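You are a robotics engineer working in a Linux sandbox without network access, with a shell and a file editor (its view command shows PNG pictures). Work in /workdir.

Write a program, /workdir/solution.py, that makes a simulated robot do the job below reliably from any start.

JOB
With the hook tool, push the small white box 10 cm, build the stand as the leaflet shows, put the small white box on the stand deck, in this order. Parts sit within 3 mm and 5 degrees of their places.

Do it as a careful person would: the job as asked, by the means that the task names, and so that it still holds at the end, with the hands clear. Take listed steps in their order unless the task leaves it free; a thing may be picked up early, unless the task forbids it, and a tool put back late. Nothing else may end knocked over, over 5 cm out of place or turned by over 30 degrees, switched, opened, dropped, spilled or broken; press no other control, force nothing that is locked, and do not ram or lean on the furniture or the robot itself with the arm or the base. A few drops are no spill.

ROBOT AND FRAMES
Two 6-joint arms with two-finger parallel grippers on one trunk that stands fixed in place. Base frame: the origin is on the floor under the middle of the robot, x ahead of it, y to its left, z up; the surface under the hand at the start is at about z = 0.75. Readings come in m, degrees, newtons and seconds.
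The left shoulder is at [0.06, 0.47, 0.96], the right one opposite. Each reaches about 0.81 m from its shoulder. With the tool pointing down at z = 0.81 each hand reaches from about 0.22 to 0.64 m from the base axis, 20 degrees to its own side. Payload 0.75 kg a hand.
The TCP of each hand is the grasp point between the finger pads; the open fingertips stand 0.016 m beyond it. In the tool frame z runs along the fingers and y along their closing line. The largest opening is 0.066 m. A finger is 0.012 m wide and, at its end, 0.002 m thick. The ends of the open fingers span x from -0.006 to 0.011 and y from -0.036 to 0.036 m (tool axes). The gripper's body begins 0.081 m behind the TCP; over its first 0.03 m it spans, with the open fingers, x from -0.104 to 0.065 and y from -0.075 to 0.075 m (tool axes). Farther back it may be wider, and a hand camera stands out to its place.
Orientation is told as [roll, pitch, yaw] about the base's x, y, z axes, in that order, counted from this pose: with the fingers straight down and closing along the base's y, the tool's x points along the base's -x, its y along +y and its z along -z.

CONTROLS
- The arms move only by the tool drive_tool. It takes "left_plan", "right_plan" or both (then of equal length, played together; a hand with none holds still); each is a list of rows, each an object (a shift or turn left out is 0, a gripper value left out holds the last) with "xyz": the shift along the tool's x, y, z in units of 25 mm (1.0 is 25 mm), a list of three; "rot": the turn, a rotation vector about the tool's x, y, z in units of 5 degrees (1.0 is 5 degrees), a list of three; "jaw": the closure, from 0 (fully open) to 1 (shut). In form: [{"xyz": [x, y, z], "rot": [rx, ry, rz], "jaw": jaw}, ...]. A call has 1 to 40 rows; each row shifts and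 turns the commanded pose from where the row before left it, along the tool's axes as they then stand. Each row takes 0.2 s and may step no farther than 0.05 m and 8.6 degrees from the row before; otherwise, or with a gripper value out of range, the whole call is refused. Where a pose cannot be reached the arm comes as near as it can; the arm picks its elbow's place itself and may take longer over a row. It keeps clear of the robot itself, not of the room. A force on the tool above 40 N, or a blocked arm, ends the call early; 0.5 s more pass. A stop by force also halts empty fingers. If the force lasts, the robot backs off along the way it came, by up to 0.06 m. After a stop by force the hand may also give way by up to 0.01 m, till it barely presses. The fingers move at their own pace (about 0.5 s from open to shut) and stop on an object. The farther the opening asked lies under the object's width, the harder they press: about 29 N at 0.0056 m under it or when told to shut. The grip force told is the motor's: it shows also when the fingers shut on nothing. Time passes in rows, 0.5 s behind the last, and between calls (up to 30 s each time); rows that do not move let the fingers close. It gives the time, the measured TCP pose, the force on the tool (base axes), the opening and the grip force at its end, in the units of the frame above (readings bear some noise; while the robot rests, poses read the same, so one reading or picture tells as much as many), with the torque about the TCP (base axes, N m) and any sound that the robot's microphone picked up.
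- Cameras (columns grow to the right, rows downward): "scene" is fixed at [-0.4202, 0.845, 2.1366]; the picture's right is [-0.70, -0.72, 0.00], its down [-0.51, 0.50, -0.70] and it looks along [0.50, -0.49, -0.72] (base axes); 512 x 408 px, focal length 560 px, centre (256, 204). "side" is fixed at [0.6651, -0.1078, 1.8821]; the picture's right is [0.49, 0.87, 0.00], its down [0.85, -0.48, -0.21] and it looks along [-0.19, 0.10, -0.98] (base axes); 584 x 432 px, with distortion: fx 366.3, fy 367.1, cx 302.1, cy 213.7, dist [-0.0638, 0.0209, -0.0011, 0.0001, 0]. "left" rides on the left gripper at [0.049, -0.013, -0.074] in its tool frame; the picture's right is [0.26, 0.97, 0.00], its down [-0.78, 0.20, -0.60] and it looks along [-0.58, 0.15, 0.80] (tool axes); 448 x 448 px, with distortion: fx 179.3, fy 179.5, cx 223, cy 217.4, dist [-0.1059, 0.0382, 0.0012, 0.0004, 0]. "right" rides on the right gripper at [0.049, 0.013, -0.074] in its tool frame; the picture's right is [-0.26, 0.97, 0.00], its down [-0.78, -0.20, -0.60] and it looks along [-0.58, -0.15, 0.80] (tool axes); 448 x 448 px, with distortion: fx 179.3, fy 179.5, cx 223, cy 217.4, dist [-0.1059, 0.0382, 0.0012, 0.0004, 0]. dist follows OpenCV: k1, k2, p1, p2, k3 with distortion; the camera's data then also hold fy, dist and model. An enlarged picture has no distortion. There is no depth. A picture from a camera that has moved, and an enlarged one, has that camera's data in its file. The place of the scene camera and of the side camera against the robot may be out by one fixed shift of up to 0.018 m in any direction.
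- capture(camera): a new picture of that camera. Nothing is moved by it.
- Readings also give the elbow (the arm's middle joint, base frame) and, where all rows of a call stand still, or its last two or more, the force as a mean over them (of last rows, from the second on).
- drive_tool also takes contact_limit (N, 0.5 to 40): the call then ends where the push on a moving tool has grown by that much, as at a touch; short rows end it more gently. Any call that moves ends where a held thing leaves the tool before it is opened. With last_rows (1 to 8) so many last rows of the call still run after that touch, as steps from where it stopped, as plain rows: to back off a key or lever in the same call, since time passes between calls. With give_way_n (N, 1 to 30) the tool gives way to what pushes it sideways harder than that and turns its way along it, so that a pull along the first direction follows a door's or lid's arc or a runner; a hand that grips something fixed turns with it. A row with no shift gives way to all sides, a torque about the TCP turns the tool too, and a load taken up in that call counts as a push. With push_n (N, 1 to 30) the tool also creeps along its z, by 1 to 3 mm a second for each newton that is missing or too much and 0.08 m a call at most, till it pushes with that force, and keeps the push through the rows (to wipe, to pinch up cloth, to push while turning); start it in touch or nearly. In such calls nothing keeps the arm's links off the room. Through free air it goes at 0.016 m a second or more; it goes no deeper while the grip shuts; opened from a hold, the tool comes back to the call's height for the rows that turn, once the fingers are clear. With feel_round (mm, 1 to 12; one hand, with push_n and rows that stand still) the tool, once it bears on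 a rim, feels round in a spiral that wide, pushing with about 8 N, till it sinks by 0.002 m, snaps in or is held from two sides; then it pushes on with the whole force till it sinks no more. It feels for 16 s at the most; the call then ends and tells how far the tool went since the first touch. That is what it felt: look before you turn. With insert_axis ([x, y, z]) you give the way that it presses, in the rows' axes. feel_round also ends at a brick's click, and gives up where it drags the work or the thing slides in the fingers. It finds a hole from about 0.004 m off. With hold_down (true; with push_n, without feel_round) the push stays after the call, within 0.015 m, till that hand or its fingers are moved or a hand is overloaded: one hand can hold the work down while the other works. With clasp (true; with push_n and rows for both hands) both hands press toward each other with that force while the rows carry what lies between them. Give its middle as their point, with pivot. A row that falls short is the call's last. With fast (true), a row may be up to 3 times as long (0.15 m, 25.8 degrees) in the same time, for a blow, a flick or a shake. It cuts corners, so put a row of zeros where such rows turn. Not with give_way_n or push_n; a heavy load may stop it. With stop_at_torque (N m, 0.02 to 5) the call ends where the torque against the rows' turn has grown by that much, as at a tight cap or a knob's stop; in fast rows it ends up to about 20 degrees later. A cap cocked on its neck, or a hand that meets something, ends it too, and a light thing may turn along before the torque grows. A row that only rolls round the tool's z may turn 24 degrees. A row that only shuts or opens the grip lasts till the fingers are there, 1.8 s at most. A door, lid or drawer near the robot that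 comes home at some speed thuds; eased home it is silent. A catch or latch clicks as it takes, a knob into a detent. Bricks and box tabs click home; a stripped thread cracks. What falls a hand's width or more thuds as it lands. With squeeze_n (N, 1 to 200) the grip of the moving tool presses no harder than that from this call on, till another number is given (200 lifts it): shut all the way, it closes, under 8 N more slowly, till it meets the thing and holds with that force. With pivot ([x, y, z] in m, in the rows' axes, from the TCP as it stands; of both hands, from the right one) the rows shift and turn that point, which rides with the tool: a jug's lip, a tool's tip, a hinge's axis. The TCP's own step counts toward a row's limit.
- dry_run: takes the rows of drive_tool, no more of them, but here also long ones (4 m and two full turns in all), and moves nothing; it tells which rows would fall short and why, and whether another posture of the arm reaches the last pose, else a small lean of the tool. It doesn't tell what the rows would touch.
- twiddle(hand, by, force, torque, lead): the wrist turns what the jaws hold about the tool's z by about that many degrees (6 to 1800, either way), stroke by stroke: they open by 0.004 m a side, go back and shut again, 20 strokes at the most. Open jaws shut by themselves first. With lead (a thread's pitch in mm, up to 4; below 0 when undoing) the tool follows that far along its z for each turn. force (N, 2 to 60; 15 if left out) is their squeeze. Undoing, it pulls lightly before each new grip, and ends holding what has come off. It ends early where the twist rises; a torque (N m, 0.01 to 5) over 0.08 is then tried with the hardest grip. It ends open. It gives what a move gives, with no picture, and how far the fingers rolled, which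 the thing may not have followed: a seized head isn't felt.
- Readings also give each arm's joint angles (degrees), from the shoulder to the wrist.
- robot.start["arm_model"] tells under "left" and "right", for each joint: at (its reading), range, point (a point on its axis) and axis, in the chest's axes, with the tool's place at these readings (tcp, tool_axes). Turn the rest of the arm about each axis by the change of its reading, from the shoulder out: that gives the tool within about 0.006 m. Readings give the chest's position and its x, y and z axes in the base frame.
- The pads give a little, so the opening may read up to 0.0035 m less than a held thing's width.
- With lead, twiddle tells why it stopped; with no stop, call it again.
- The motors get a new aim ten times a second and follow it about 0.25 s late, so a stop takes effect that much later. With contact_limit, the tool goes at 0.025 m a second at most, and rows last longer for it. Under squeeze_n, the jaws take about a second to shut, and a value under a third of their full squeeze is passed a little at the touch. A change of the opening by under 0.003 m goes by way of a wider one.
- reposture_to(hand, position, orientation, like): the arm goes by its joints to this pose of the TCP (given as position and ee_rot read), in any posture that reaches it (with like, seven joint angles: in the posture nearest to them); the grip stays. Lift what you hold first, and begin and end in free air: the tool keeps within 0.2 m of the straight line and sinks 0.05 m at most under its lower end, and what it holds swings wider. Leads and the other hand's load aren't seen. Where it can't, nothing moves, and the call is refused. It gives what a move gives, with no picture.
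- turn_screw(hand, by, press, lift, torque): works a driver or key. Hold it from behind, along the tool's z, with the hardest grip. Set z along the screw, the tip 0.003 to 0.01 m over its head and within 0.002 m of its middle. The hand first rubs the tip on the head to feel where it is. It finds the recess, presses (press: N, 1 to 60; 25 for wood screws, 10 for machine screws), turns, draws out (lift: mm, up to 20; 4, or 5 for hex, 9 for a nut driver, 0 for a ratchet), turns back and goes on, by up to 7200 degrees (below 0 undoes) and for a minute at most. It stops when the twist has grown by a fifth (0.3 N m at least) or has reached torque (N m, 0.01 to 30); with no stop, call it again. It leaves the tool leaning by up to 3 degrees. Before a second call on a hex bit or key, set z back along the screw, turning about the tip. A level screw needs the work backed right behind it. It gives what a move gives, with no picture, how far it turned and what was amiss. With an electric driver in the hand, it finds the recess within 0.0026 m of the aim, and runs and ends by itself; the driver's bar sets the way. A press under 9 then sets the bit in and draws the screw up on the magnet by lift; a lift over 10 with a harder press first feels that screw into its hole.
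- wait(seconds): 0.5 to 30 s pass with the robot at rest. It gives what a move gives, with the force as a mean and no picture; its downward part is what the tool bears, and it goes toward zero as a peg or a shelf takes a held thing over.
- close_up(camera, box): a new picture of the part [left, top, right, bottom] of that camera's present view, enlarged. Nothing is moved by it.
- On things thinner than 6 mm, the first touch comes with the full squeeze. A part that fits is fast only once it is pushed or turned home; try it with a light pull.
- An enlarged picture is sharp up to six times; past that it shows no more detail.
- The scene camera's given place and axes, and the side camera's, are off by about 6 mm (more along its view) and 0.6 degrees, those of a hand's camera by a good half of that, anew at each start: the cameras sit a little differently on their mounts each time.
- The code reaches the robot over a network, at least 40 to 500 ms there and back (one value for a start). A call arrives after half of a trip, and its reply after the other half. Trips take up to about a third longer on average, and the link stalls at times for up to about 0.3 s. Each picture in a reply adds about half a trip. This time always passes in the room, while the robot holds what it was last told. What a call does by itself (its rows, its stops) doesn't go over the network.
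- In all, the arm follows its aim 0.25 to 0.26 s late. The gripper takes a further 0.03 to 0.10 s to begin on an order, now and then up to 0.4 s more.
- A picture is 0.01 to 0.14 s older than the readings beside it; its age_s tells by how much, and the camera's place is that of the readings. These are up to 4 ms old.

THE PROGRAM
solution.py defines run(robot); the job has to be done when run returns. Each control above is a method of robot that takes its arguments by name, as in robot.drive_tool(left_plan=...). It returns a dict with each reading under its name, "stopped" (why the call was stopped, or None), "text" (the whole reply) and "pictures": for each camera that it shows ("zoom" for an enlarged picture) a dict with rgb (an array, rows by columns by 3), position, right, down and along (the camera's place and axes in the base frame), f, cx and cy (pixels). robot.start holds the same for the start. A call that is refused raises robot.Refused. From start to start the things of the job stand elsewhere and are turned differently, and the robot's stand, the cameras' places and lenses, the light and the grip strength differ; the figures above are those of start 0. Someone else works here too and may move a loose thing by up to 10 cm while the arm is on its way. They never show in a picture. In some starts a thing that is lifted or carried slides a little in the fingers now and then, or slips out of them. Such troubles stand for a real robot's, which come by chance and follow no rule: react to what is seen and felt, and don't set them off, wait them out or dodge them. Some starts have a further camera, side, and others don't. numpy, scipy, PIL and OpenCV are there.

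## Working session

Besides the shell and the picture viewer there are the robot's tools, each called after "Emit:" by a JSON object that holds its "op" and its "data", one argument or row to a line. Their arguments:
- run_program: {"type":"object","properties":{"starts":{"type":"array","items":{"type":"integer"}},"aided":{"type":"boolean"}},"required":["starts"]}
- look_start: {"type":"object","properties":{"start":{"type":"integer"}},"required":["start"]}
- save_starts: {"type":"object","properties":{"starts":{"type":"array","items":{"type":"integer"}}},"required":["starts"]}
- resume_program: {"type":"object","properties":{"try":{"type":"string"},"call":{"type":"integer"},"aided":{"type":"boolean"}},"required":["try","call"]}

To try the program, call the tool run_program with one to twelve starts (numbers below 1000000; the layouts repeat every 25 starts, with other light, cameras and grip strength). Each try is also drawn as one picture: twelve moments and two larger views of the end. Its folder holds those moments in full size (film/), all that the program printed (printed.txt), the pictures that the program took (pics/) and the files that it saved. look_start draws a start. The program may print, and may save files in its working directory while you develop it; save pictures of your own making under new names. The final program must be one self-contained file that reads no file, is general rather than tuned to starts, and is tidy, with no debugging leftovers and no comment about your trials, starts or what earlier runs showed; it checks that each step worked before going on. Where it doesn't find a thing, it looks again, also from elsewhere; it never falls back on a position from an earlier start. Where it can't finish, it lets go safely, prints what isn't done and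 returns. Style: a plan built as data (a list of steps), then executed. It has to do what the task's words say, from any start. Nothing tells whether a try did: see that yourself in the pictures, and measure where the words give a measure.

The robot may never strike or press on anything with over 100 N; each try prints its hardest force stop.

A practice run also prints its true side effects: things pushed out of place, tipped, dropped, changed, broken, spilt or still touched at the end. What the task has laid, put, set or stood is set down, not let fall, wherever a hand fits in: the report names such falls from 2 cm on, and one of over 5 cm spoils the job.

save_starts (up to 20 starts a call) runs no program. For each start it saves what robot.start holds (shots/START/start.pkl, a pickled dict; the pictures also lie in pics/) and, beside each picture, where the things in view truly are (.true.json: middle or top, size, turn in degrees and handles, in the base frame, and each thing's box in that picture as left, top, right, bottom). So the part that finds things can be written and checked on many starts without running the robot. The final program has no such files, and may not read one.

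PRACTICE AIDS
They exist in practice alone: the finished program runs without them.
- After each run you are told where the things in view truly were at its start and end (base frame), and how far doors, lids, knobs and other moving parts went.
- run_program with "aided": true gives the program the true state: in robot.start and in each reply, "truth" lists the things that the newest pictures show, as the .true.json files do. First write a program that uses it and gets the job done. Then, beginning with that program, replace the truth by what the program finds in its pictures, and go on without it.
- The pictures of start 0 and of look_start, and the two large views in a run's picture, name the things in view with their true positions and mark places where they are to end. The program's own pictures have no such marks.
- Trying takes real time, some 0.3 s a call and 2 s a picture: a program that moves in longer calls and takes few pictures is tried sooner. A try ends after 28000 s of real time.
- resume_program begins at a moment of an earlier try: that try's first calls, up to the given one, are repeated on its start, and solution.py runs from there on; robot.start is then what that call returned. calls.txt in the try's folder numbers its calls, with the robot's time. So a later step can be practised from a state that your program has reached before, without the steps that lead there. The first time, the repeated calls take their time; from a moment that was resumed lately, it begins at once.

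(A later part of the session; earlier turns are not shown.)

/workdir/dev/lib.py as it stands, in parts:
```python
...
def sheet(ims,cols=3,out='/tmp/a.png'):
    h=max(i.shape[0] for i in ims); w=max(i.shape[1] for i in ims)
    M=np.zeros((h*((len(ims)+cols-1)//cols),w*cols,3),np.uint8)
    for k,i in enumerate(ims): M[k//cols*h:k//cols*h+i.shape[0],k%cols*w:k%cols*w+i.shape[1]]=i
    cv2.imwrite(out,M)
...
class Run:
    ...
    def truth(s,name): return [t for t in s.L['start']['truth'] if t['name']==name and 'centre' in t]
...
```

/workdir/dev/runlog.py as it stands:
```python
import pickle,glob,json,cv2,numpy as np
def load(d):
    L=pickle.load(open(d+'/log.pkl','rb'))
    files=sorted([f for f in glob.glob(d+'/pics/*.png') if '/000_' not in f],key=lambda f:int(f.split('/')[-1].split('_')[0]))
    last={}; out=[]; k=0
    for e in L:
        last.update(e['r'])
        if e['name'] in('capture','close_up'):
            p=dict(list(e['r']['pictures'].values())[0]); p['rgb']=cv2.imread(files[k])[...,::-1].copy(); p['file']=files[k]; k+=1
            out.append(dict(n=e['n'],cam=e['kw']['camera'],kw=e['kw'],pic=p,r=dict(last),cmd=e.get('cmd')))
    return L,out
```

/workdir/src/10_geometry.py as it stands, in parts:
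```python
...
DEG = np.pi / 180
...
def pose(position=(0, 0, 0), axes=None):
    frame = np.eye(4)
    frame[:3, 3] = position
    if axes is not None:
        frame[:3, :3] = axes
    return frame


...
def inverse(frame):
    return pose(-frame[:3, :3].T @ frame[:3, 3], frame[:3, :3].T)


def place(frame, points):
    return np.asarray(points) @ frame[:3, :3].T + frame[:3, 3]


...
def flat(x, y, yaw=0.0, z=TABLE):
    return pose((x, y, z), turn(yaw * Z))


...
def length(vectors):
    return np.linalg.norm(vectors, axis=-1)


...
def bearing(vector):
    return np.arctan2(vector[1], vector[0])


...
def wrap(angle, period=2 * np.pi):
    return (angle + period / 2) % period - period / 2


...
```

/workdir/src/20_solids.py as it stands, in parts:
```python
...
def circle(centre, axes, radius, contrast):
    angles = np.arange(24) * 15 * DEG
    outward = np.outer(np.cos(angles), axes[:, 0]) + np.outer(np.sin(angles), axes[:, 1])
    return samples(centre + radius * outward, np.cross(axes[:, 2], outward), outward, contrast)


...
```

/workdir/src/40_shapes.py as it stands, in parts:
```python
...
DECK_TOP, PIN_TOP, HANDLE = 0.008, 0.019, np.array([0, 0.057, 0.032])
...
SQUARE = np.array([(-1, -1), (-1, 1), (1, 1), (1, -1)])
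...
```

```bash
cd /workdir && cat src/50_arm.py src/60_bench.py src/65_calibrate.py
```

```text
# ---------------------------------------------------------------- the arms

UPPER_ARM, FOREARM, HAND = np.array([0.06, 0, 0.3]), 0.3, 0.1998
DOWN = np.diag([-1.0, 1.0, -1.0])
WIDEST = 0.066
JOINT_RANGE = np.array([[-150, -60, 28, -120, 16, -165], [150, 66, 165, 120, 120, 165]]) * DEG
STIFFNESS = np.array([43, 265, 227, 10, 37, 10])
FRICTION = np.array([[-0.12, -0.39, -0.62, -0.2, -0.2, -0.2], [0.12, 0.3, -0.08, 0.2, 0.1, 0.2]]) * DEG
SAG_PER_REACH = np.array([[0, -4.15, 0, 0, 0, 0], [0, -1.18, 0, 0, 0, 0]]) * DEG
FINGER_BALLS = np.array([(x, y, z, radius) for xs, y, z, radius in [
    ((0, 6), 1.5, 14, 2), ((-2, 6), 3.5, 7, 3), ((-4, 7), 5, 0, 4), ((-6, 8), 8, -10, 5.5),
    ((-8, 8), 11, -22, 8), ((-10, 10), 17, -40, 12), ((-12, 4), 24, -62, 17)] for x in xs]) / 1000
BODY_BALLS = np.array([(x, y, -100, 21) for x in (-18, 18) for y in (-56, -28, 0, 28, 56)]
                      + [(x, y, -100, 22) for x in (-84, -55) for y in (-15, 15)]
                      + [(56, -12, -90, 26), (56, 12, -90, 26), (-55, 0, -135, 42), (0, 0, -140, 48)]) / 1000


def attitude(yaw, tilt=0.0, roll=0.0):
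    """Tool axes with the fingers tilted from straight down toward yaw, then rolled sideways."""
    return turn(yaw * Z) @ turn(roll * X) @ turn(-tilt * Y) @ DOWN


def eased(count):
    """Shares of a way, one for each row, that start and end softly."""
    return (1 - np.cos(np.pi * np.arange(1, count + 1) / count)) / 2


class Link:
    """The robot and its latest readings."""

    def __init__(self, robot):
        self.robot, self.readings = robot, dict(robot.start)

    def call(self, control, **arguments):
        try:
            reply = getattr(self.robot, control)(**arguments)
        except self.robot.Refused as refusal:
            raise Failed(f"{control} was refused: {refusal}") from refusal
        self.readings.update(reply)
        return reply


class Arm:
    """One arm. True joint angles are those read plus offsets; aim is the pose last commanded."""

    def __init__(self, link, side):
        self.link, self.side = link, side
        self.sign = 1 if side == "left" else -1
        self.shoulder = np.array([0.06, 0.47 * self.sign, 0.96])
        self.lens = link.robot.start["pictures"][side]
        axes = Rotation.from_matrix(np.array([self.lens[key] for key in ("right", "down", "along")]).T).as_matrix()
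        self.nominal_mount = self.mount = inverse(self.reading) @ pose(self.lens["position"], axes)
        self.offsets, self.rising, self.trim = np.zeros(6), np.zeros(6, int), np.zeros(3)
        self.aim = self.reading
        self.load, self.hold = None, None

    def read(self, name):
        return self.link.readings[f"{self.side}_{name}"]

    @property
    def reading(self):
        return pose(self.read("position"), Rotation.from_euler("xyz", self.read("ee_rot"), True).as_matrix() @ DOWN)

    @property
    def joints(self):
        return self.backward(self.reading) + self.offsets

    @property
    def tool(self):
        return self.forward(self.joints)

    @property
    def opening(self):
        return self.read("grip_width")

    def links(self, joints):
        """The elbow, the wrist and the tool's pose."""
        waist = turn(joints[0] * Z)
        forearm = waist @ turn((joints[1] + joints[2]) * Y)
        elbow = self.shoulder + waist @ turn(joints[1] * Y) @ UPPER_ARM
        wrist = elbow + FOREARM * forearm[:, 2]
        axes = forearm @ turn(joints[3] * Z) @ turn(joints[4] * Y) @ turn(joints[5] * Z)
        return elbow, wrist, pose(wrist + HAND * axes[:, 2], axes)

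    def forward(self, joints):
        return self.links(joints)[2]

    def backward(self, tool):
        """The joint angles for a pose of the tool; beyond reach, those of the outstretched arm."""
        wrist = tool[:3, 3] - HAND * tool[:3, 2] - self.shoulder
        span, upper, crook = length(wrist), length(UPPER_ARM), np.arctan2(UPPER_ARM[0], UPPER_ARM[2])
        lift = np.arccos(np.clip((upper ** 2 + span ** 2 - FOREARM ** 2) / (2 * upper * span), -1, 1))
        bend = np.arccos(np.clip((span ** 2 - upper ** 2 - FOREARM ** 2) / (2 * upper * FOREARM), -1, 1))
        arm = bearing(wrist), np.arccos(wrist[2] / span) - lift - crook, bend + crook
        rest = (turn(arm[0] * Z) @ turn((arm[1] + arm[2]) * Y)).T @ tool[:3, :3]
        return np.r_[arm, bearing(rest[:, 2]), np.arccos(min(rest[2, 2], 1)), np.arctan2(rest[2, 1], -rest[2, 0])]

    def leeway(self, tool):
        """How far the joints stay from the ends of their range at a pose; below zero it is out of reach."""
        read = self.backward(tool) - self.offsets
        return min((read - JOINT_RANGE[0]).min(), (JOINT_RANGE[1] - read).min())

    def balls(self, joints, opening=None):
        """Centres and radii of balls that cover the hand and the arm."""
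        finger = FINGER_BALLS + (0, (self.opening if opening is None else opening) / 2, 0, 0)
        hand = np.vstack([finger, finger * (1, -1, 1, 1), BODY_BALLS])
        elbow, wrist, tool = self.links(joints)
        arm = np.linspace(wrist, elbow, 6)
        return np.vstack([np.c_[place(tool, hand[:, :3]), hand[:, 3]], np.c_[arm, [0.045] * len(arm)]])

    def lag(self, joints):
        """How far each motor has to aim beyond its joint to keep it moving the way that it last went."""
        reach = length((place(self.forward(joints), -HAND / 2 * Z) - self.shoulder)[:2])
        return (FRICTION + reach * SAG_PER_REACH)[self.rising, range(6)]

    def strain(self, force, point):
        """How far each motor has to aim beyond its joint for the tool to exert a force at a point."""
        joints = self.joints
        local = place(inverse(self.forward(joints)), point)
        levers = np.array([place(self.forward(joints + 1e-6 * d), local) - point for d in np.eye(6)]) / 1e-6
        return levers @ force / STIFFNESS

    def rows(self, path, strain=0.0):
        """The rows that lead the joints along a path; the first takes up the friction."""
        rows, before = [], self.joints
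        for index, joints in enumerate(path):
            self.rising = np.where(abs(joints - before) > 0.01 * DEG, joints > before, self.rising)
            for angles in (joints,) if index else (before, joints):
                rows += self.rows_to(shifted(self.forward(angles - self.offsets + self.lag(angles) + strain), self.trim))
            before = joints
        return rows

    def rows_to(self, aim):
        start, way = self.aim, untwist(inverse(self.aim) @ aim)
        count, rows = 1 + int(max(length(way[:3]) / 0.048, length(way[3:]) / (8.4 * DEG))), []
        for index in range(count):
            goal = between(start, aim, (index + 1) / count)
            step, self.aim = untwist(inverse(self.aim) @ goal), goal
            rows.append({"xyz": (step[:3] / 0.025).tolist(), "rot": (step[3:] / (5 * DEG)).tolist()})
        return rows

    def drive(self, rows, **options):
        """Play rows; returns what the robot told about them."""
        told = ""
        for first in range(0, len(rows), 40):
            reply = self.link.call("drive_tool", **{f"{self.side}_plan": rows[first:first + 40]}, **options)
            told += reply["text"]
            if reply["stopped"]:
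                self.aim = self.reading
                raise Failed(f"the {self.side} arm was stopped: {reply['stopped']}")
        return told

    def straight(self, goal, pace, start=None):
        """The path of a straight move with steps of about pace."""
        start = self.tool if start is None else start
        way = untwist(inverse(start) @ goal)
        count = 2 + int(max(length(way[:3]), 0.2 * length(way[3:])) / pace)
        return [self.backward(between(start, goal, share)) for share in eased(count)]

    def glide(self, goal, pace=0.01):
        """Move the tool straight to a pose."""
        path = self.straight(goal, pace)
        if min(self.leeway(self.forward(joints)) for joints in path) < -8 * DEG:
            raise Failed(f"the {self.side} arm can't reach that far")
        return self.drive(self.rows(path) + [{}])

    def nudge(self, goal):
        """Make a small move as an absolute command, which is finer than rows, and let the arm come to rest."""
        self.rows([self.backward(goal)])
        self.anchor()
        self.link.call("wait", seconds=0.5)

    def settle(self, goal, tolerance, points=((0, 0, 0),)):
        """Take out what friction and load have left of the way to a pose, as judged at points of the tool."""
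        for attempt in range(7):
            misses = place(goal, points) - place(self.tool, points)
            if attempt and length(misses * (1, 1, 0.5)).max() < tolerance * (0.8 + 0.1 * attempt):
                break
            self.trim = np.clip(self.trim + misses.mean(0) * (0.25, 0.25, 0.5) * (attempt > 0), -0.012, 0.012)
            self.nudge(goal)

    def open_to(self, opening):
        self.drive([{"jaw": float(np.clip(1 - opening / WIDEST, 0, 1))}, {}])

    def anchor(self):
        """Command the present aim anew as an absolute pose, since rows only add to it."""
        angles = Rotation.from_matrix(self.aim[:3, :3] @ DOWN).as_euler("xyz", True)
        self.link.call("reposture_to", hand=self.side, position=self.aim[:3, 3].tolist(), orientation=angles.tolist(),
                       like=list(self.read("joint angles")))

    def picture(self, points):
        """An enlarged picture of the place of some points."""
        tool, lens = self.tool, self.lens
        local = place(inverse(tool @ self.mount), points)
        slopes = (local[:, :2] / np.maximum(local[:, 2:], 0.01)).clip(-1.5, 1.5)
        spread = (slopes ** 2).sum(1, keepdims=True)
        bent = slopes * (1 + lens["dist"][0] * spread + lens["dist"][1] * spread ** 2)
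        size = min(lens["rgb"].shape[:2])
        pixels = (bent * lens["f"] + (lens["cx"], lens["cy"])).clip(0, size)
        half = np.clip(np.ptp(pixels, axis=0).max() / 2 + 6, size / 9, size / 2)
        middle = np.clip((pixels.min(0) + pixels.max(0)) / 2, half, size - half)
        box = [int(edge) for edge in np.r_[middle - half, middle + half]]
        shot = self.link.call("close_up", camera=self.side, box=box)["pictures"]["zoom"]
        return Picture(shot, tool @ self.mount, [(finger_blinds(self.opening), tool)])


# ---------------------------------------------------------------- the bench: things, free ways and looks

RESTING = (0.01, 0.01, 0.0005, 0.003, 0.003, 0.1)
LOOSE = (0.015, 0.015, 0.015, 0.08, 0.08, 0.1)


@dataclass(eq=False)
class Thing:
    """A thing's shape, how to guess at it in a picture, how it may lie and the least quality of a fit."""
    name: str
    shape: list
    guesses: callable = None
    doubt: tuple = RESTING
    sure: float = 0.6
    pose: np.ndarray = None

    @property
    def middle(self):
        return cover(self.shape, self.pose)[:, :3].mean(0)


class Bench:
    """The two arms and all that is known of the things on the table."""

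    def __init__(self, robot):
        self.link = Link(robot)
        self.arms = self.left, self.right = Arm(self.link, "left"), Arm(self.link, "right")
        self.base = Thing("base", BASE, base_guesses)
        self.things = [self.base]

    def other(self, arm):
        return self.right if arm is self.left else self.left

    def bodies(self, arm, apart=()):
        """What is in the way of an arm and of its camera."""
        other = self.other(arm)
        return ([(thing.shape, thing.pose) for thing in self.things
                 if thing.pose is not None and thing is not arm.load and thing not in apart]
                + [([Ball(ball[:3], ball[3]) for ball in other.balls(other.joints)], pose())])

    def room(self, balls, bodies):
        """The gap between each set of balls and the nearest of some bodies."""
        gaps = np.min([distance(balls[..., :3], *body) for body in bodies], 0)
        return (gaps - balls[..., 3]).min(-1)

    def clearance(self, arm, path, apart=(), opening=None):
        """The gap left round an arm and its load at each of some sets of joint angles."""
        balls = [arm.balls(joints, opening) for joints in path]
        if arm.load and arm.load not in apart:
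            balls = [np.vstack([own, cover(arm.load.shape, arm.forward(joints) @ arm.hold)])
                     for own, joints in zip(balls, path)]
        balls = np.array(balls)
        return np.minimum(self.room(balls, self.bodies(arm, apart)), (balls[..., 2] - balls[..., 3]).min(1) - TABLE)

    def go(self, arm, tool, speed=1.0):
        """Take the tool to a pose by the joints, as high over the things as it takes to clear them."""
        ends, ways = (arm.joints, arm.backward(tool)), []
        for height in (0, 0.9, 0.96, 1.03, 1.12):
            raised = [joints.copy() for joints in ends]
            for joints in raised:
                while arm.forward(joints)[2, 3] < height and joints[1] > JOINT_RANGE[0, 1]:
                    joints[1] -= DEG
            corners = np.array([ends[0], *raised, ends[1]])
            marks = np.r_[0, np.cumsum(length(np.diff(corners, axis=0) * (1, 1, 0.8, 0.5, 0.5, 0.5)) + 1e-9)]
            shares = marks[-1] * eased(2 + int(marks[-1] / (2.6 * DEG * speed)))
            path = np.array([np.interp(shares, marks, column) for column in corners.T]).T
            gaps = self.clearance(arm, path)
            ways.append((gaps.min(), path))
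            if gaps.min() > min(0.03, 0.8 * gaps[0], 0.8 * gaps[-1]):
                break
        gap, path = max(ways, key=lambda way: way[0])
        if gap < min(0.003, gaps[0] - 0.001):
            raise Failed(f"the {arm.side} arm has no free way")
        arm.trim = np.zeros(3)
        arm.drive(arm.rows(path) + [{}] * 3)

    def park(self, arm):
        rest = pose((0.3, 0.46 * arm.sign, 1.04), attitude(0, 10 * DEG))
        if length(arm.tool[:3, 3] - rest[:3, 3]) > 0.06:
            self.go(arm, rest)

    def viewpoints(self, arm, point, reach, apart=()):
        """Joint angles at which the camera sees a point from a distance, with room round the hand."""
        tools = []
        for yaw, tilt, roll in itertools.product(range(-90, 91, 30), range(-15, 61, 15), (-25, 0, 25)):
            axes = attitude(bearing(point - arm.shoulder) + yaw * DEG, tilt * DEG, roll * DEG)
            sight = arm.mount[:3, 3] + reach * unit(np.array([-0.15, 0.1 * arm.sign, 1]))
            tools.append(pose(point - axes @ sight, axes))
        bodies = [body for body in self.bodies(arm, apart) if distance(point, *body) > 0.01]
        views = [arm.backward(tool) for tool in tools if arm.leeway(tool) > 4 * DEG
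                 and not hidden(point[None], place(tool, arm.mount[:3, 3]), bodies)[0]]
        return [view for view, gap in zip(views, self.clearance(arm, views)) if gap > 0.025] if views else []


# ---------------------------------------------------------------- calibration

def adjust(bench, sightings):
    """Fit joint offsets, camera mounts and the base's place to sightings of the base; returns the misfit."""
    doubt = np.r_[0.05, 0.05, 0.2, np.tile([0.02, 0.01, 0.01] + [0.05] * 3 + [0.003] * 3 + [0.006] * 3, 2)]
    start = flat(*bench.base.pose[:2, 3], bearing(bench.base.pose[:, 0]))

    def residuals(x):
        x = x * doubt
        bench.base.pose = start @ flat(*x[:3], z=0)
        for arm, own in zip(bench.arms, x[3:].reshape(2, 12)):
            arm.offsets, arm.mount = own[:6], arm.nominal_mount @ twist(own[6:])
        misses = [untwist(inverse(bench.base.pose) @ arm.forward(read + arm.offsets) @ arm.mount @ seen)
                  / (length(seen[:3, 3]) / 0.22) ** 2 for arm, read, seen in sightings]
        return (np.array(misses) / ([0.0003] * 3 + [0.002] * 3)).ravel(), 1.0

    x, _ = solve(residuals, np.zeros(len(doubt)), (1e4, 1e4, 30, 8, 5))
    return np.sqrt(np.mean(residuals(x)[0] ** 2))


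def sight_base(bench, arm, middle):
    """Fit the base in a new picture of an arm that may be some degrees out."""
    base = bench.base
    known = [] if base.pose is None else [base.pose]
    picture = arm.picture(middle + np.c_[SQUARE, [0] * 4] * (0.11 if known else 0.2))
    found = Fit(None)
    for guess in base_guesses(picture, middle) + known:
        rough = fit(BASE, guess, LOOSE, [picture], 0.008)
        found = best([found, fit(BASE, rough.pose, LOOSE, [picture], 0.003)])
        if found.quality > 0.8:
            break
    if found.quality < 0.65:
        return None
    if known and found.pose[:3, 0] @ base.pose[:3, 0] < 0:
        found.pose = found.pose @ flat(0, 0, np.pi, 0)
    return picture, found.pose


def calibrate(bench):
    """Show the base to both cameras from many postures, and learn how far the readings are out."""
    base, sightings = bench.base, []
    base.pose = None
    spots = [np.array([x, y, TABLE]) for x in (0.45, 0.3, 0.6) for y in (0.04, -0.2, 0.28)]
    for arm in (bench.right, bench.left):
        bench.park(bench.other(arm))
        visited, count = [], 0
        while count < 7:
            if len(visited) > 18:
                raise Failed(f"the {arm.side} camera doesn't find the base")
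            middle = spots[len(visited) % len(spots)] if base.pose is None else base.middle
            views = [view for view in bench.viewpoints(arm, middle, 0.25 if count else 0.34, [base])
                     if arm.forward(view)[2, 3] > TABLE + 0.135]
            if count:
                view = max(views, key=lambda view: length((view - visited) * (3, 2, 2, 1, 1.5, 0.8)).min())
            else:
                view = min(views, key=lambda view: arm.forward(view)[2, 2] + 0.03 * length(view - arm.joints)
                           + sum(length(view - other) < 0.5 for other in visited))
            bench.go(arm, arm.forward(view))
            visited.append(view)
            seen = sight_base(bench, arm, middle)
            if seen:
                picture, base.pose = seen
                sightings.append((arm, arm.joints - arm.offsets, inverse(picture.camera) @ base.pose))
                misfit = adjust(bench, sightings)
                count += 1
    if misfit > 2.5:
        raise Failed("the views of the base don't agree")
```

```bash
cd /workdir && cat dev/build.py dev/tail.py dev/xc.py dev/x2.py dev/x4.py dev/x1.py
```

```text
import sys,glob
s=''.join(open(f).read() for f in sorted(glob.glob('/workdir/src/*.py')))
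for f in sys.argv[1:]: s+=open('/workdir/dev/'+f+'.py').read()
compile(s,'solution.py','exec'); open('/workdir/solution.py','w').write(s); print(len(s.split('\n')),'lines')


# ---- development logging
import pickle as _pk, time as _time, base64 as _b64, traceback as _tb
np.set_printoptions(linewidth=200,suppress=True,formatter={'float':lambda v:'%.1f'%v})
LOG={'calls':[],'pics':[],'fits':[],'states':{}}; B=[None]; TR={}
_call=Link.call
def _truth(r):
    for t in r.get('truth') or []:
        if 'centre' in t:
            if t['name']=='stand leg':
                L=TR.setdefault('legs',[]); L[:]=[l for l in L if length(np.array(l['centre'])-t['centre'])>.02]+[t]
            else: TR[t['name']]=t
def call(self,control,**kw):
    r=_call(self,control,**kw); _truth(r)
    e=dict(name=control,kw=kw,r={k:v for k,v in r.items() if k!='pictures'})
    if B[0]: e['arms']={a.side:dict(aim=a.aim,rising=a.rising,offsets=a.offsets,tool=a.tool) for a in B[0].arms}
    LOG['calls'].append(e)
    if r.get('stopped'): print('  STOP',len(LOG['calls']),r['stopped'])
    for l in r['text'].split('\n'):
        if any(w in l.lower() for w in('sound','heard','click','thud','out of reach','went')): print('  TEXT',len(LOG['calls']),l[:200])
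    return r
Link.call=call
_picture=Arm.picture
def picture(self,points):
    p=_picture(self,points); p.index=len(LOG['pics'])
    LOG['pics'].append(dict(n=len(LOG['calls']),side=self.side,camera=p.camera,f=p.focus,c=p.middle+.5,tool=self.tool,opening=self.opening,points=np.mean(points,0),truth=self.link.readings.get('truth')))
    return p
Arm.picture=picture
_fit=fit
def fit(shape,guess,doubt,pictures,*a,**k):
    r=_fit(shape,guess,doubt,pictures,*a,**k)
    name=next((t.name for t in B[0].things if t.shape is shape),'?')
    LOG['fits'].append(dict(name=name,pics=[p.index for p in pictures],guess=guess,pose=r.pose,quality=r.quality))
    return r
_init=Bench.__init__
def init(self,robot):
    _init(self,robot); B[0]=self; _truth(robot.start); LOG['start']={k:v for k,v in robot.start.items() if k!='pictures'}
Bench.__init__=init
def N(): return len(LOG['calls'])
def show(T): return '%s %s'%(T[:3,3]*1e3,Rotation.from_matrix(T[:3,:3]).as_euler('xyz',True))
def save_log(): _pk.dump(LOG,open('log.pkl','wb')); print('calls',N(),'pics',len(LOG['pics']),'clock',B[0].link.readings['clock'],'cpu %.0f'%_time.process_time())

GRIP=np.array([.003,0,.008])
def tp(t,dz=None): return flat(*t['centre'][:2],t['yaw']*DEG,t['foot_top_z'][0] if dz is None else t['centre'][2]+dz)
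def setup(robot):
    b=Bench(robot)
    for a in b.arms: b.park(a); a.anchor()
    calibrate(b)
    b.W=b.base.pose@inverse(tp(TR['stand base']))
    if b.W[0,0]<0: b.base.pose=b.base.pose@flat(0,0,np.pi,0); b.W=b.base.pose@inverse(tp(TR['stand base']))
    b.legs=[Thing('leg',LEG,pose=tp(t)) for t in TR['legs']]
    b.deck=Thing('deck',DECK,pose=tp(TR['stand deck'],-.016),doubt=LOOSE); b.box=Thing('box',BOX,pose=tp(TR['small white box']))
    b.hook=Thing('hook',HOOK,pose=tp(TR['hook tool'],.001)@pose((-.2085,-.0835,0)),doubt=(.01,.01,.001,.02,.02,.1))
    b.posts={c:Thing(c+' post',post_shape(c),pose=tp(TR[c+' marker post'])) for c in PINS if c+' marker post' in TR}
    b.things+=b.legs+[b.deck,b.box,b.hook]+list(b.posts.values())
    return b
def look(b,a,t,reach=.2,off=30,r=.008):
    V=b.viewpoints(a,t.middle,reach); q=a.joints
    b.go(a,a.forward(min(V,key=lambda v:abs(angle_between(Z,place(a.forward(v),a.mount[:3,3])-t.middle)-off*DEG)+.15*length(v-q))))
    return refit(b,a,t,r)
def refit(b,a,t,r=.003,p=None):
    p=p or a.picture(surround(t.shape,t.pose,.012)); f=fit(t.shape,t.pose,t.doubt,[p],r); f=fit(t.shape,f.pose,t.doubt,[p],.002)
    print(N(),'look',t.name,'%.2f'%f.quality,(f.pose-t.pose)[:3,3]*1e3); t.pose=f.pose; return f
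def at(point,axes): return pose(point-axes@GRIP,axes)
def near(P):
    t=min([t for t in B[0].link.readings['truth'] if 'centre' in t],key=lambda t:length(t['centre']-P)); return '%s %s tilt %s %s'%(t['name'],t['centre'],t['tilt'],t['foot_top_z'])
def inhand(a,t,p=None):
    p=p or a.picture(surround(t.shape,a.tool@a.hold,.012)); f=fit(t.shape,a.tool@a.hold,(.002,.0005,.003,.02,.08,.02),[p],.003,about=a.tool@pose(GRIP))
    h=inverse(a.tool)@f.pose; print(N(),'inhand %.2f'%f.quality,untwist(pose(-GRIP)@h@inverse(a.hold)@pose(GRIP))*([1e3]*3+[1/DEG]*3),'w',a.opening); a.hold=h; return p

def run(robot):
    try:
        b=setup(robot); a=b.left; o=b.right
        socks=sorted(SOCKETS,key=lambda s:length(place(b.base.pose,(*s,0))-a.shoulder))
        for k,(leg,s,tilt) in enumerate(zip(sorted(b.legs,key=lambda l:l.pose[1,3]),socks[1::-1],(25,12))):
            look(b,a,leg,.17)
            P=place(leg.pose,(0,0,.047)); C=[at(P,attitude(y*DEG,tilt*DEG)) for y in range(-150,151,15)]; C=[T for T in C if a.leeway(T)>8*DEG]
            G=min(C,key=lambda T:abs(a.backward(T)[5])-40*min(.015,b.clearance(a,[a.backward(T)],[leg],.04)[0]))
            a.open_to(.04); b.go(a,shifted(G,.05*Z)); refit(b,a,leg); G=at(place(leg.pose,(0,0,.047)),G[:3,:3])
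            a.glide(G); print('miss',untwist(inverse(G)@a.tool)[:3]*1e3,end=' '); n=N(); a.settle(G); print(N()-n,untwist(inverse(G)@a.tool)[:3]*1e3)
            a.open_to(0); a.load,a.hold=leg,inverse(a.tool)@leg.pose; inhand(a,leg)
            a.glide(shifted(a.tool,.05*Z),.005); inhand(a,leg)
            S=place(b.base.pose,(*s,SOCKET_TOP)); C=[flat(*S[:2],y*DEG,S[2])@inverse(a.hold) for y in range(0,360,10)]
            C=[T for T in C if a.leeway(T)>0]; T=max(C,key=lambda T:min(a.leeway(T),.3)+20*min(.015,b.clearance(a,[a.backward(T)],[leg])[0])-.1*abs(a.backward(T)[5])); yaw=bearing((T@a.hold)[:,0])
            b.go(a,shifted(T,.04*Z)); a.glide(shifted(T,.006*Z),.005)
            if k==0:
                V=[v for v in b.viewpoints(o,S,.24)]; b.go(o,o.forward(max(V,key=lambda v:o.forward(v)[2,2]))); o.picture(a.balls(a.joints)[:-4,:3])
            for it in range(2):
                p=a.picture(surround(BASE,b.base.pose,.005)); f=fit(BASE,b.base.pose,RESTING,[p],.003,bodies=[(LEG,a.tool@a.hold)]); print('base %.2f'%f.quality,(place(f.pose,(*s,SOCKET_TOP))-S)*1e3); b.base.pose=f.pose
                inhand(a,leg); S=place(b.base.pose,(*s,SOCKET_TOP)); T=flat(*S[:2],yaw,S[2])@inverse(a.hold)
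                n=N(); a.settle(shifted(T,(.004-.002*it)*Z),.0004); print('settled',N()-n,((a.tool@a.hold)[:3,3]-S)*1e3)
            o.picture(S+.02*np.r_[np.eye(3),-np.eye(3)])
            a.glide(shifted(T,-.006*Z),.002); print('in',((a.tool@a.hold)[:3,3]-S)*1e3,a.read('ft_force'))
            o.picture(S+.02*np.r_[np.eye(3),-np.eye(3)])
            a.glide(shifted(T,-.014*Z),.002); print('in',((a.tool@a.hold)[:3,3]-S)*1e3,a.read('ft_force'))
            for F in(4,8,12,16,20):
                told=a.drive(a.rows([a.backward(shifted(T,-.014*Z))],a.strain(-F*Z,S))+[{}]); print(F,((a.tool@a.hold)[:3,3]-S)*1e3,a.read('ft_force'))
                if 'click' in told: break
            o.picture(S+.02*np.r_[np.eye(3),-np.eye(3)]); print(near(S+.03*Z)); inhand(a,leg)
            a.drive(a.rows([a.joints])); a.open_to(.035); a.load=None; leg.pose=flat(*S[:2],0,S[2]-SPIGOT); a.glide(shifted(a.tool,.05*Z)); leg.doubt=LOOSE; refit(b,a,leg); print(near(S+.03*Z))
    except Exception: _tb.print_exc()
    finally: save_log()

def run(robot):
    try:
        b=setup(robot); a=b.left; o=b.right; box=b.box
        for k,(tilt,xa,za) in enumerate(((-12,-.005,-.03),(0,-.0105,-.04),(25,.004,-.025))):
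            look(b,a,box,.22); side=1 if tilt>10 else -1; C=[]
            for n in range(4):
                yaw=bearing(box.pose[:,0])+n*np.pi/2; R=attitude(yaw,tilt*DEG); P=box.pose[:3,3]+.068*Z+side*.034*heading(yaw); C.append(inverse(box.pose)@pose(P-R@[xa,0,za],R))
            def sc(G): T=box.pose@G; return min(a.leeway(T),.3)+20*min(.015,b.clearance(a,[a.backward(T),a.backward(T@pose((-side*.03,0,0)))],[box]).min())-.05*abs(a.backward(T)[5])
            G=max(C,key=sc); print('score %.2f'%sc(G))
            if a.leeway(box.pose@G)<0: continue
            out=pose((-side*.022,0,0)); b.go(a,shifted(box.pose@G@out,.05*Z)); a.glide(box.pose@G@out); a.nudge(box.pose@G@out)
            if side<0: refit(b,a,box)
            n=N(); a.settle(box.pose@G@out,.0008); a.nudge(box.pose@G); print(N()-n,untwist(inverse(box.pose@G)@a.tool)[:3]*1e3)
            refit(b,a,box); print(near(box.middle)); a.open_to(0); print('w',a.opening,a.read('grip_force')); a.load,a.hold=box,inverse(a.tool)@box.pose; inhand(a,box); T=a.tool
            try:
                a.glide(shifted(T,.018*Z),.004); inhand(a,box); print(near(box.middle),(a.tool-T)[:3,3]*1e3); b.link.call('wait',seconds=15); inhand(a,box); print(near(box.middle))
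            except Failed as e: print(e)
            a.glide(T,.004); a.open_to(.066); a.load=None; a.glide(T@out,.004); a.glide(shifted(T@out,.06*Z))
        look(b,a,b.base,.25); s=min(SOCKETS,key=lambda s:length(place(b.base.pose,(*s,0))-a.shoulder)); P=place(b.base.pose,(*s,.0235)); G=at(P,attitude(bearing(P-a.shoulder),15*DEG))
        a.open_to(.045); b.go(a,shifted(G,.05*Z)); a.glide(shifted(G,.004*Z)); a.settle(G,.001); a.open_to(0); print('w',a.opening); h=inverse(a.tool)@b.base.pose
        goal=shifted(b.base.pose,(-.09,.04,0))@flat(0,0,-40*DEG,0); a.glide(goal@inverse(h)); a.open_to(.045); a.glide(shifted(a.tool,.05*Z)); b.base.pose=goal; look(b,a,b.base,.25); print(show(goal),show(b.base.pose))
    except Exception: _tb.print_exc()
    finally: save_log()

_adjust=adjust
def adjust(bench,s):
    m=_adjust(bench,s); print(N(),s[-1][0].side,'q %.2f misfit %.2f'%(LOG['fits'][-1]['quality'],m),s[-1][0].offsets/DEG,show(bench.base.pose)); return m
_label=label_side
def label_side(p,f):
    e=_label(p,f); print('label %.2f'%e,end=' '); return e
def run(robot):
    b=Bench(robot)
    try:
        for a in b.arms: b.park(a); a.anchor()
        calibrate(b)
        for a,spots in((b.left,[(.42,.1),(.42,.4),(.72,.38),(.72,.1)]),(b.right,[(.33,-.1),(.33,-.42),(.53,-.4),(.53,-.15)])):
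            b.park(b.other(a))
            for k,s in enumerate(spots):
                P=np.r_[s,TABLE]; V=[v for v in b.viewpoints(a,P,.36) if a.forward(v)[0,3]<.5]
                b.go(a,a.forward(min(V,key=lambda v:a.forward(v)[2,2]+.3*a.forward(v)[0,0]))); a.picture(P+np.c_[SQUARE,[0]*4]*.18)
                if k==0:
                    p=a.picture(surround(fingertips(a.opening),a.tool,.005)); p.blinds=[]
                    f=fit(fingertips(a.opening),a.tool,[.003]*3+[.001]*3,[p],.004); F='fingers %s %.2f %s'%(a.side,f.quality,show(inverse(a.tool)@f.pose)); print(F)
        b.go(b.right,pose((.42,-.3,1.0),attitude(15*DEG,60*DEG))); b.right.picture(np.array([[.7,-.5,.75],[.7,.05,.75],[.75,-.5,1.05],[.75,.05,1.05]]))
        print('base',show(b.base.pose),TR['stand base']['centre'],TR['stand base']['yaw'])
    finally: save_log()
```

```bash
cd /workdir && cat dev/lib.py dev/common.py; ls runs shots | head -80; cat shots/0/pics/*scene*.true.json | head -150
```

```text
import sys,glob,pickle,time; sys.path.insert(0,'/workdir/dev')
for _f in sorted(glob.glob('/workdir/src/*.py')): exec(compile(open(_f).read(),_f,'exec'))
import runlog, explib
np.set_printoptions(linewidth=220,suppress=True,formatter={'float':lambda v:'%.2f'%v})
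def stated(d): return pose(d['position'],Rotation.from_matrix(np.array([d['right'],d['down'],d['along']]).T).as_matrix())
def draw(pic,items,z=1.3,gamma=0.7,text=''):
    im=cv2.resize((255*(pic.rgb[...,::-1]/255.)**gamma).astype(np.uint8),None,fx=z,fy=z,interpolation=cv2.INTER_CUBIC)
    for k,(shape,T) in enumerate(items):
        try: px=pic.outline(shape,T)[1]
        except ValueError: continue
        for u in px: cv2.circle(im,tuple(np.clip(((u+.5)*z-.5)*16,-1e6,1e6).astype(int)),12,[(0,255,0),(255,0,255),(0,0,255),(255,255,0)][k%4],-1,cv2.LINE_AA,4)
    cv2.putText(im,text,(4,16),0,.5,(0,0,0),3); cv2.putText(im,text,(4,16),0,.5,(0,255,255),1)
    return im
def sheet(ims,cols=3,out='/tmp/a.png'):
    h=max(i.shape[0] for i in ims); w=max(i.shape[1] for i in ims)
    M=np.zeros((h*((len(ims)+cols-1)//cols),w*cols,3),np.uint8)
    for k,i in enumerate(ims): M[k//cols*h:k//cols*h+i.shape[0],k%cols*w:k%cols*w+i.shape[1]]=i
    cv2.imwrite(out,M)
def dims(make,p0,items,doubt,rounds=(8,6,4,3,2.5,2.5),ps=0.004):
    """items: [pictures,pose,(extra arg)]"""
    from scipy.spatial import cKDTree
    p=np.array(p0,float); doubt=np.array(doubt,float)
    for width in rounds:
        A=np.eye(len(p))/ps**2; b=np.zeros(len(p)); qs=[]
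        Hs=[]
        for it in items:
            Jp,Jx,R,W=[],[],[],[]
            for pic in it[0]:
                mk=lambda p:make(*p,*getattr(pic,'extra',()))
                T=it[1]; P,px,n,c=pic.outline(mk(p),T)
                if len(P)<10: continue
                q,w=pic.edges(px,n,c,width); eye=place(inverse(T),pic.eye)
                res=lambda P,T:((pic.pixels(place(T,P))-q)*n).sum(1)
                r=res(P,T); J=[]
                for k in range(len(p)):
                    d=p.copy(); d[k]+=1e-7; F=np.vstack([e for s in mk(d) for e in s.outline(eye)])[:,:3]; dd,idx=cKDTree(F).query(P)
                    J.append((res(F[idx],T)-r)/1e-7*(dd<1e-6))
                Jp.append(np.array(J).T); Jx.append(np.array([(res(P,T@twist(d*1e-6))-r)/1e-6 for d in np.eye(6)]).T); R.append(r); W.append(w/(1+(r/(width/2.5))**2)**2)
            if not R: continue
            Jp,Jx,r,w=np.vstack(Jp),np.vstack(Jx),np.concatenate(R),np.concatenate(W); qs.append(np.mean((abs(r)<1.2)&(w>.1)))
            Hx=np.linalg.inv(Jx.T@(Jx*w[:,None])+np.diag(1/doubt**2)); C=Jp.T@(Jx*w[:,None]); g=Jx.T@(w*r)
            if len(it)>2: g=g+untwist(inverse(it[2])@it[1])/doubt**2
            A+=Jp.T@(Jp*w[:,None])-C@Hx@C.T; b+=Jp.T@(w*r)-C@Hx@g; Hs.append((it,Hx,C,g))
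        dp=-np.linalg.solve(A,b); p=p+dp
        for it,Hx,C,g in Hs: it[1]=it[1]@twist(-Hx@(g+C.T@dp))
    print(p*1e3,'q',np.array(qs))
    return p
class Run:
    def __init__(s,d):
        s.d=d=glob.glob(f'/workdir/runs/{d}')[0] if not d.startswith('/') else d; s.name=d.split('/')[-1]; s.start=int(d.split('start')[-1])
        s.L=pickle.load(open(d+'/log.pkl','rb')); s.calls,s.pics,s.fits=s.L['calls'],s.L['pics'],s.L['fits']
        s.files=sorted([f for f in glob.glob(d+'/pics/*_zoom.png')],key=lambda f:int(f.split('/')[-1].split('_')[0]))
        zs=[k+1 for k,c in enumerate(s.calls) if c['name']=='close_up']; s.files=s.files[len(s.files)-len(zs):] if len(s.files)>len(zs) else s.files
        s.file=dict(zip(zs,s.files))
    def pic(s,i):
        e=s.pics[i]; p=Picture(dict(rgb=cv2.imread(s.file[e['n']])[...,::-1].copy(),f=e['f'],cx=e['c'][0],cy=e['c'][1]),e['camera'],[(finger_blinds(e['opening']),e['tool'])]); p.e=e; return p
    def view(s,i,z=.8,gamma=.7):
        p=s.pic(i); last={}; i%=len(s.pics)
        for f in s.fits:
            if i in f['pics'] and f['name']!='?' and f['quality']>=last.get(f['name'],f)['quality']-.03: last[f['name']]=f
        return draw(p,[(shape_of(n),f['pose']) for n,f in last.items()],z,gamma,'%d c%d %s '%(i,p.e['n'],p.e['side'][0])+' '.join('%s %.2f'%(n[:5],f['quality']) for n,f in last.items()))
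    def truth(s,name): return [t for t in s.L['start']['truth'] if t['name']==name and 'centre' in t]
def shape_of(n):
    n=n.split()[0]
    return post_shape(n) if n in PINS else globals().get(n.upper(),LEG)
def fake_arm(side):
    a=Arm.__new__(Arm); a.side=side; a.sign=1 if side=='left' else -1; a.shoulder=np.array([.06,.47*a.sign,.96]); a.offsets=np.zeros(6); return a
def reading(r,h): return pose(r[h+'_position'],explib.rpy(r[h+'_ee_rot']))
def jlog(r,h,lo,hi):
    a=fake_arm(h); prev=None; F=lambda v:' '.join('%5.2f'%x for x in v)
    for k,c in enumerate(r.calls):
        if h+'_position' not in c['r']: continue
        q=a.backward(reading(c['r'],h))/DEG; m=a.backward(c['arms'][h]['aim'])/DEG
        if lo<=k+1<=hi: print(k+1,'%2d'%len(c['kw'].get(h+'_plan',[])),'dq',F(np.clip(q-prev,-9,9)),'| lag',F(m-q),'| q',np.round(q).astype(int) if k+1==lo else '',c['r'][h+'_ft_force'])
        prev=q
def plot(rows,out='/tmp/a.png',W=1500,H=150,xs=None):
    im=np.full((H*len(rows),W,3),255,np.uint8)
    for k,(name,series,lo,hi) in enumerate(rows):
        n=len(series[0]); fy=lambda v:(k*H+(hi-np.clip(v,lo,hi))/(hi-lo)*(H-1)); fx=lambda i:i*(W-1)/max(n-1,1)
        for i in range(0,n,10): cv2.line(im,(int(fx(i)),k*H),(int(fx(i)),k*H+H),(230,230,230)); k==0 and cv2.putText(im,str(i),(int(fx(i)),H-4),0,.35,(0,0,0))
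        cv2.line(im,(0,int(fy(0))),(W,int(fy(0))),(200,200,200)); cv2.line(im,(0,k*H),(W,k*H),(0,0,0))
        for s,c in zip(series,[(200,0,0),(0,0,220),(0,150,0),(0,0,0)]):
            P=np.c_[fx(np.arange(n)),fy(np.array(s))].astype(np.int32); cv2.polylines(im,[P],False,c,1,cv2.LINE_AA); [cv2.circle(im,tuple(map(int,p)),2,c,-1) for p in P]
        cv2.putText(im,'%s [%g,%g]'%(name,lo,hi),(4,k*H+14),0,.45,(0,0,0))
    cv2.imwrite(out,im)
import json, pickle, glob, numpy as np
def truth(i):
    out={}
    legs=[]
    for f in glob.glob(f'/workdir/shots/{i}/pics/*.true.json'):
        for t in json.load(open(f))['things']:
            if 'centre' not in t: 
                out['goal']=t; continue
            if t['name']=='stand leg':
                if not any(np.allclose(l['centre'],t['centre']) for l in legs): legs.append(t)
            else: out[t['name']]=t
    out['legs']=legs
    return out
def start(i): return pickle.load(open(f'/workdir/shots/{i}/start.pkl','rb'))
runs:
003_start3
004_start3
005_start13
005_start18
005_start22
005_start24
006_start12
006_start19
006_start3
007_start0
007_start2
007_start7
008_start21
008_start23
009_start23
010_start23
011_start23
011_start8
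012_start0
012_start11

shots:
0
1
10
11
12
13
14
15
16
17
18
19
2
20
21
22
23
24
25
26
27
28
29
3
4
5
6
7
8
9
{"time_s": 0.0, "things": [{"name": "hook tool", "centre": [0.719, 0.26, 0.771], "size": [0.463, 0.213, 0.046], "yaw": -87.0, "tilt": 1, "foot_top_z": [0.746, 0.797], "box": [56, 199, 208, 284]}, {"name": "small white box", "centre": [0.5, 0.175, 0.784], "size": [0.068, 0.068, 0.068], "yaw": -61.0, "tilt": 0, "foot_top_z": [0.75, 0.818], "box": [183, 232, 208, 264]}, {"name": "stand base", "centre": [0.453, -0.016, 0.764], "size": [0.16, 0.12, 0.028], "yaw": 16.0, "tilt": 0, "foot_top_z": [0.75, 0.778], "box": [239, 210, 282, 253]}, {"name": "stand deck", "centre": [0.548, -0.272, 0.778], "size": [0.172, 0.124, 0.032], "yaw": 27.0, "tilt": 7, "foot_top_z": [0.75, 0.807], "box": [260, 163, 312, 192]}, {"name": "stand leg", "centre": [0.468, 0.423, 0.794], "size": [0.018, 0.018, 0.076], "yaw": -85.0, "tilt": 0, "foot_top_z": [0.756, 0.832], "box": [135, 291, 144, 307]}, {"name": "stand leg", "centre": [0.476, 0.319, 0.794], "size": [0.018, 0.018, 0.076], "yaw": -85.0, "tilt": 0, "foot_top_z": [0.756, 0.832], "box": [162, 269, 170, 285]}, {"name": "stand leg", "centre": [0.358, 0.414, 0.794], "size": [0.018, 0.018, 0.076], "yaw": -85.0, "tilt": 0, "foot_top_z": [0.756, 0.832], "box": [162, 312, 170, 329]}, {"name": "stand leg", "centre": [0.366, 0.311, 0.794], "size": [0.018, 0.018, 0.076], "yaw": -85.0, "tilt": 0, "foot_top_z": [0.756, 0.832], "box": [189, 289, 196, 305]}, {"name": "red marker post", "centre": [0.347, -0.297, 0.787], "size": [0.016, 0.016, 0.066], "yaw": -91.0, "tilt": 0, "foot_top_z": [0.754, 0.82], "box": [329, 191, 336, 206]}, {"name": "green marker post", "centre": [0.41, -0.167, 0.776], "size": [0.016, 0.016, 0.053], "yaw": -47.0, "tilt": 0,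 "foot_top_z": [0.75, 0.803], "box": [290, 204, 296, 217]}, {"name": "blue marker post", "centre": [0.378, -0.51, 0.77], "size": [0.016, 0.016, 0.041], "yaw": -25.0, "tilt": 0, "foot_top_z": [0.75, 0.791], "box": [360, 163, 366, 174]}, {"name": "stand deck", "top": [0.549, -0.276, 0.77], "size": [0.092, 0.092], "yaw": 27.0}, {"name": "deck tray", "centre": [0.421, -0.358, 0.758], "size": [0.21, 0.24, 0.016], "yaw": -91.0, "tilt": 0, "foot_top_z": [0.75, 0.766], "box": [294, 156, 370, 217]}, {"name": "leg tray", "centre": [0.417, 0.367, 0.76], "size": [0.21, 0.24, 0.02], "yaw": -85.0, "tilt": 0, "foot_top_z": [0.75, 0.77], "box": [114, 263, 209, 354]}]}
```

View /workdir/start0/pics/000_side.png

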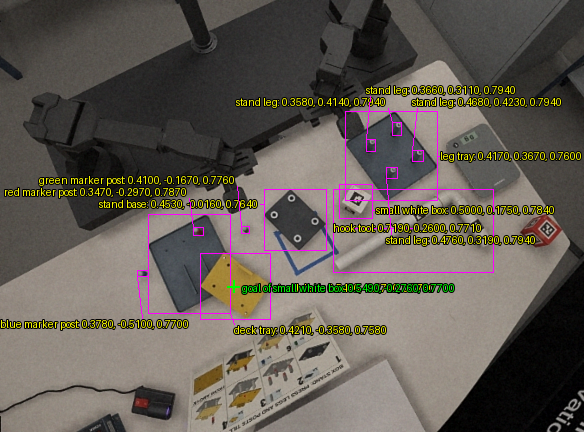

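View /workdir/start0/pics/000_scene.png

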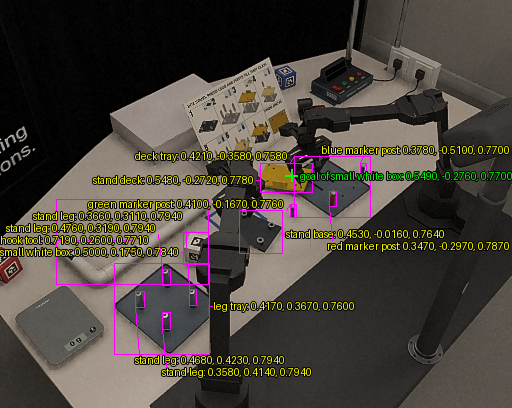

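```bash
cd /workdir && cat > /tmp/t.py <<'E'
import sys; sys.path.insert(0,'/workdir/dev')
from lib import *
from common import *
def tp(t,dz=None): return flat(*t['centre'][:2],t['yaw']*DEG,t['foot_top_z'][0] if dz is None else t['centre'][2]+dz)
L=np.array([.06,.47]);R=np.array([.06,-.47])
ims=[]
for i in range(25):
    T=truth(i); H=tp(T['hook tool'],.001)@pose((-.2085,-.0835,0)); g=place(H,(.155,0,0)); b=np.array(T['small white box']['centre'])
    D=tp(T['stand deck'],-.016); h=place(D,HANDLE)
    print(i,'grip d %.2f'%length(g[:2]-L),'box in hook',place(inverse(H),b)[:2],'d %.2f'%length(b[:2]-L),'| handle d %.2f ang %d'%(length(h[:2]-R),wrap(bearing(D[:,0])-bearing(h[:2]-R))/DEG), [n for n in T if n not in('hook tool','small white box','stand base','stand deck','legs','goal','deck tray','leg tray') and 'post' not in n])
    im=np.full((300,380,3),255,np.uint8); P=lambda p:(np.c_[190-p[...,1]*280,290-p[...,0]*280]).astype(np.int32)
    for n,t in T.items():
        if n in('legs','goal'): continue
        F=tp(t); s=np.array(t['size'])/2
        if n=='hook tool': cv2.polylines(im,[P(place(H,[(.44,0,0),(0,0,0),(0,.19,0)]))],False,(150,150,150),10); continue
        cv2.polylines(im,[P(place(F,np.c_[SQUARE*s[:2],[0]*4]))],True,{'small white box':(0,0,255),'stand deck':(0,200,200),'stand base':(0,0,0)}.get(n,(200,100,0)),1)
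    for l in T['legs']: cv2.circle(im,tuple(map(int,P(np.array([l['centre']]))[0])),3,(0,0,0))
    for s in(L,R): cv2.circle(im,tuple(map(int,P(s[None])[0])),int(.6*280),(0,200,0))
    cv2.circle(im,tuple(map(int,P(h[None])[0])),3,(0,200,200),-1); cv2.circle(im,tuple(map(int,P(g[None])[0])),3,(0,0,0),-1)
    cv2.putText(im,str(i),(5,20),0,.6,(0,0,0)); ims.append(im[10:250])
sheet(ims,5)
E
python /tmp/t.py
```

```text
0 grip d 0.59 box in hook [0.28 -0.14] d 0.53 | handle d 0.52 ang -1 []
1 grip d 0.59 box in hook [0.28 -0.20] d 0.48 | handle d 0.40 ang -10 []
2 grip d 0.55 box in hook [0.26 0.10] d 0.68 | handle d 0.47 ang -52 ['box stand leaflet']
3 grip d 0.71 box in hook [0.21 -0.20] d 0.58 | handle d 0.48 ang 119 []
4 grip d 0.58 box in hook [0.14 0.14] d 0.71 | handle d 0.55 ang -145 ['table scale tare button', 'box stand leaflet']Traceback (most recent call last):
  File "/tmp/t.py", line 14, in <module>
    F=tp(t); s=np.array(t['size'])/2
  File "/tmp/t.py", line 4, in tp
    def tp(t,dz=None): return flat(*t['centre'][:2],t['yaw']*DEG,t['foot_top_z'][0] if dz is None else t['centre'][2]+dz)
                                                    ~^^^^^^^
KeyError: 'yaw'
```

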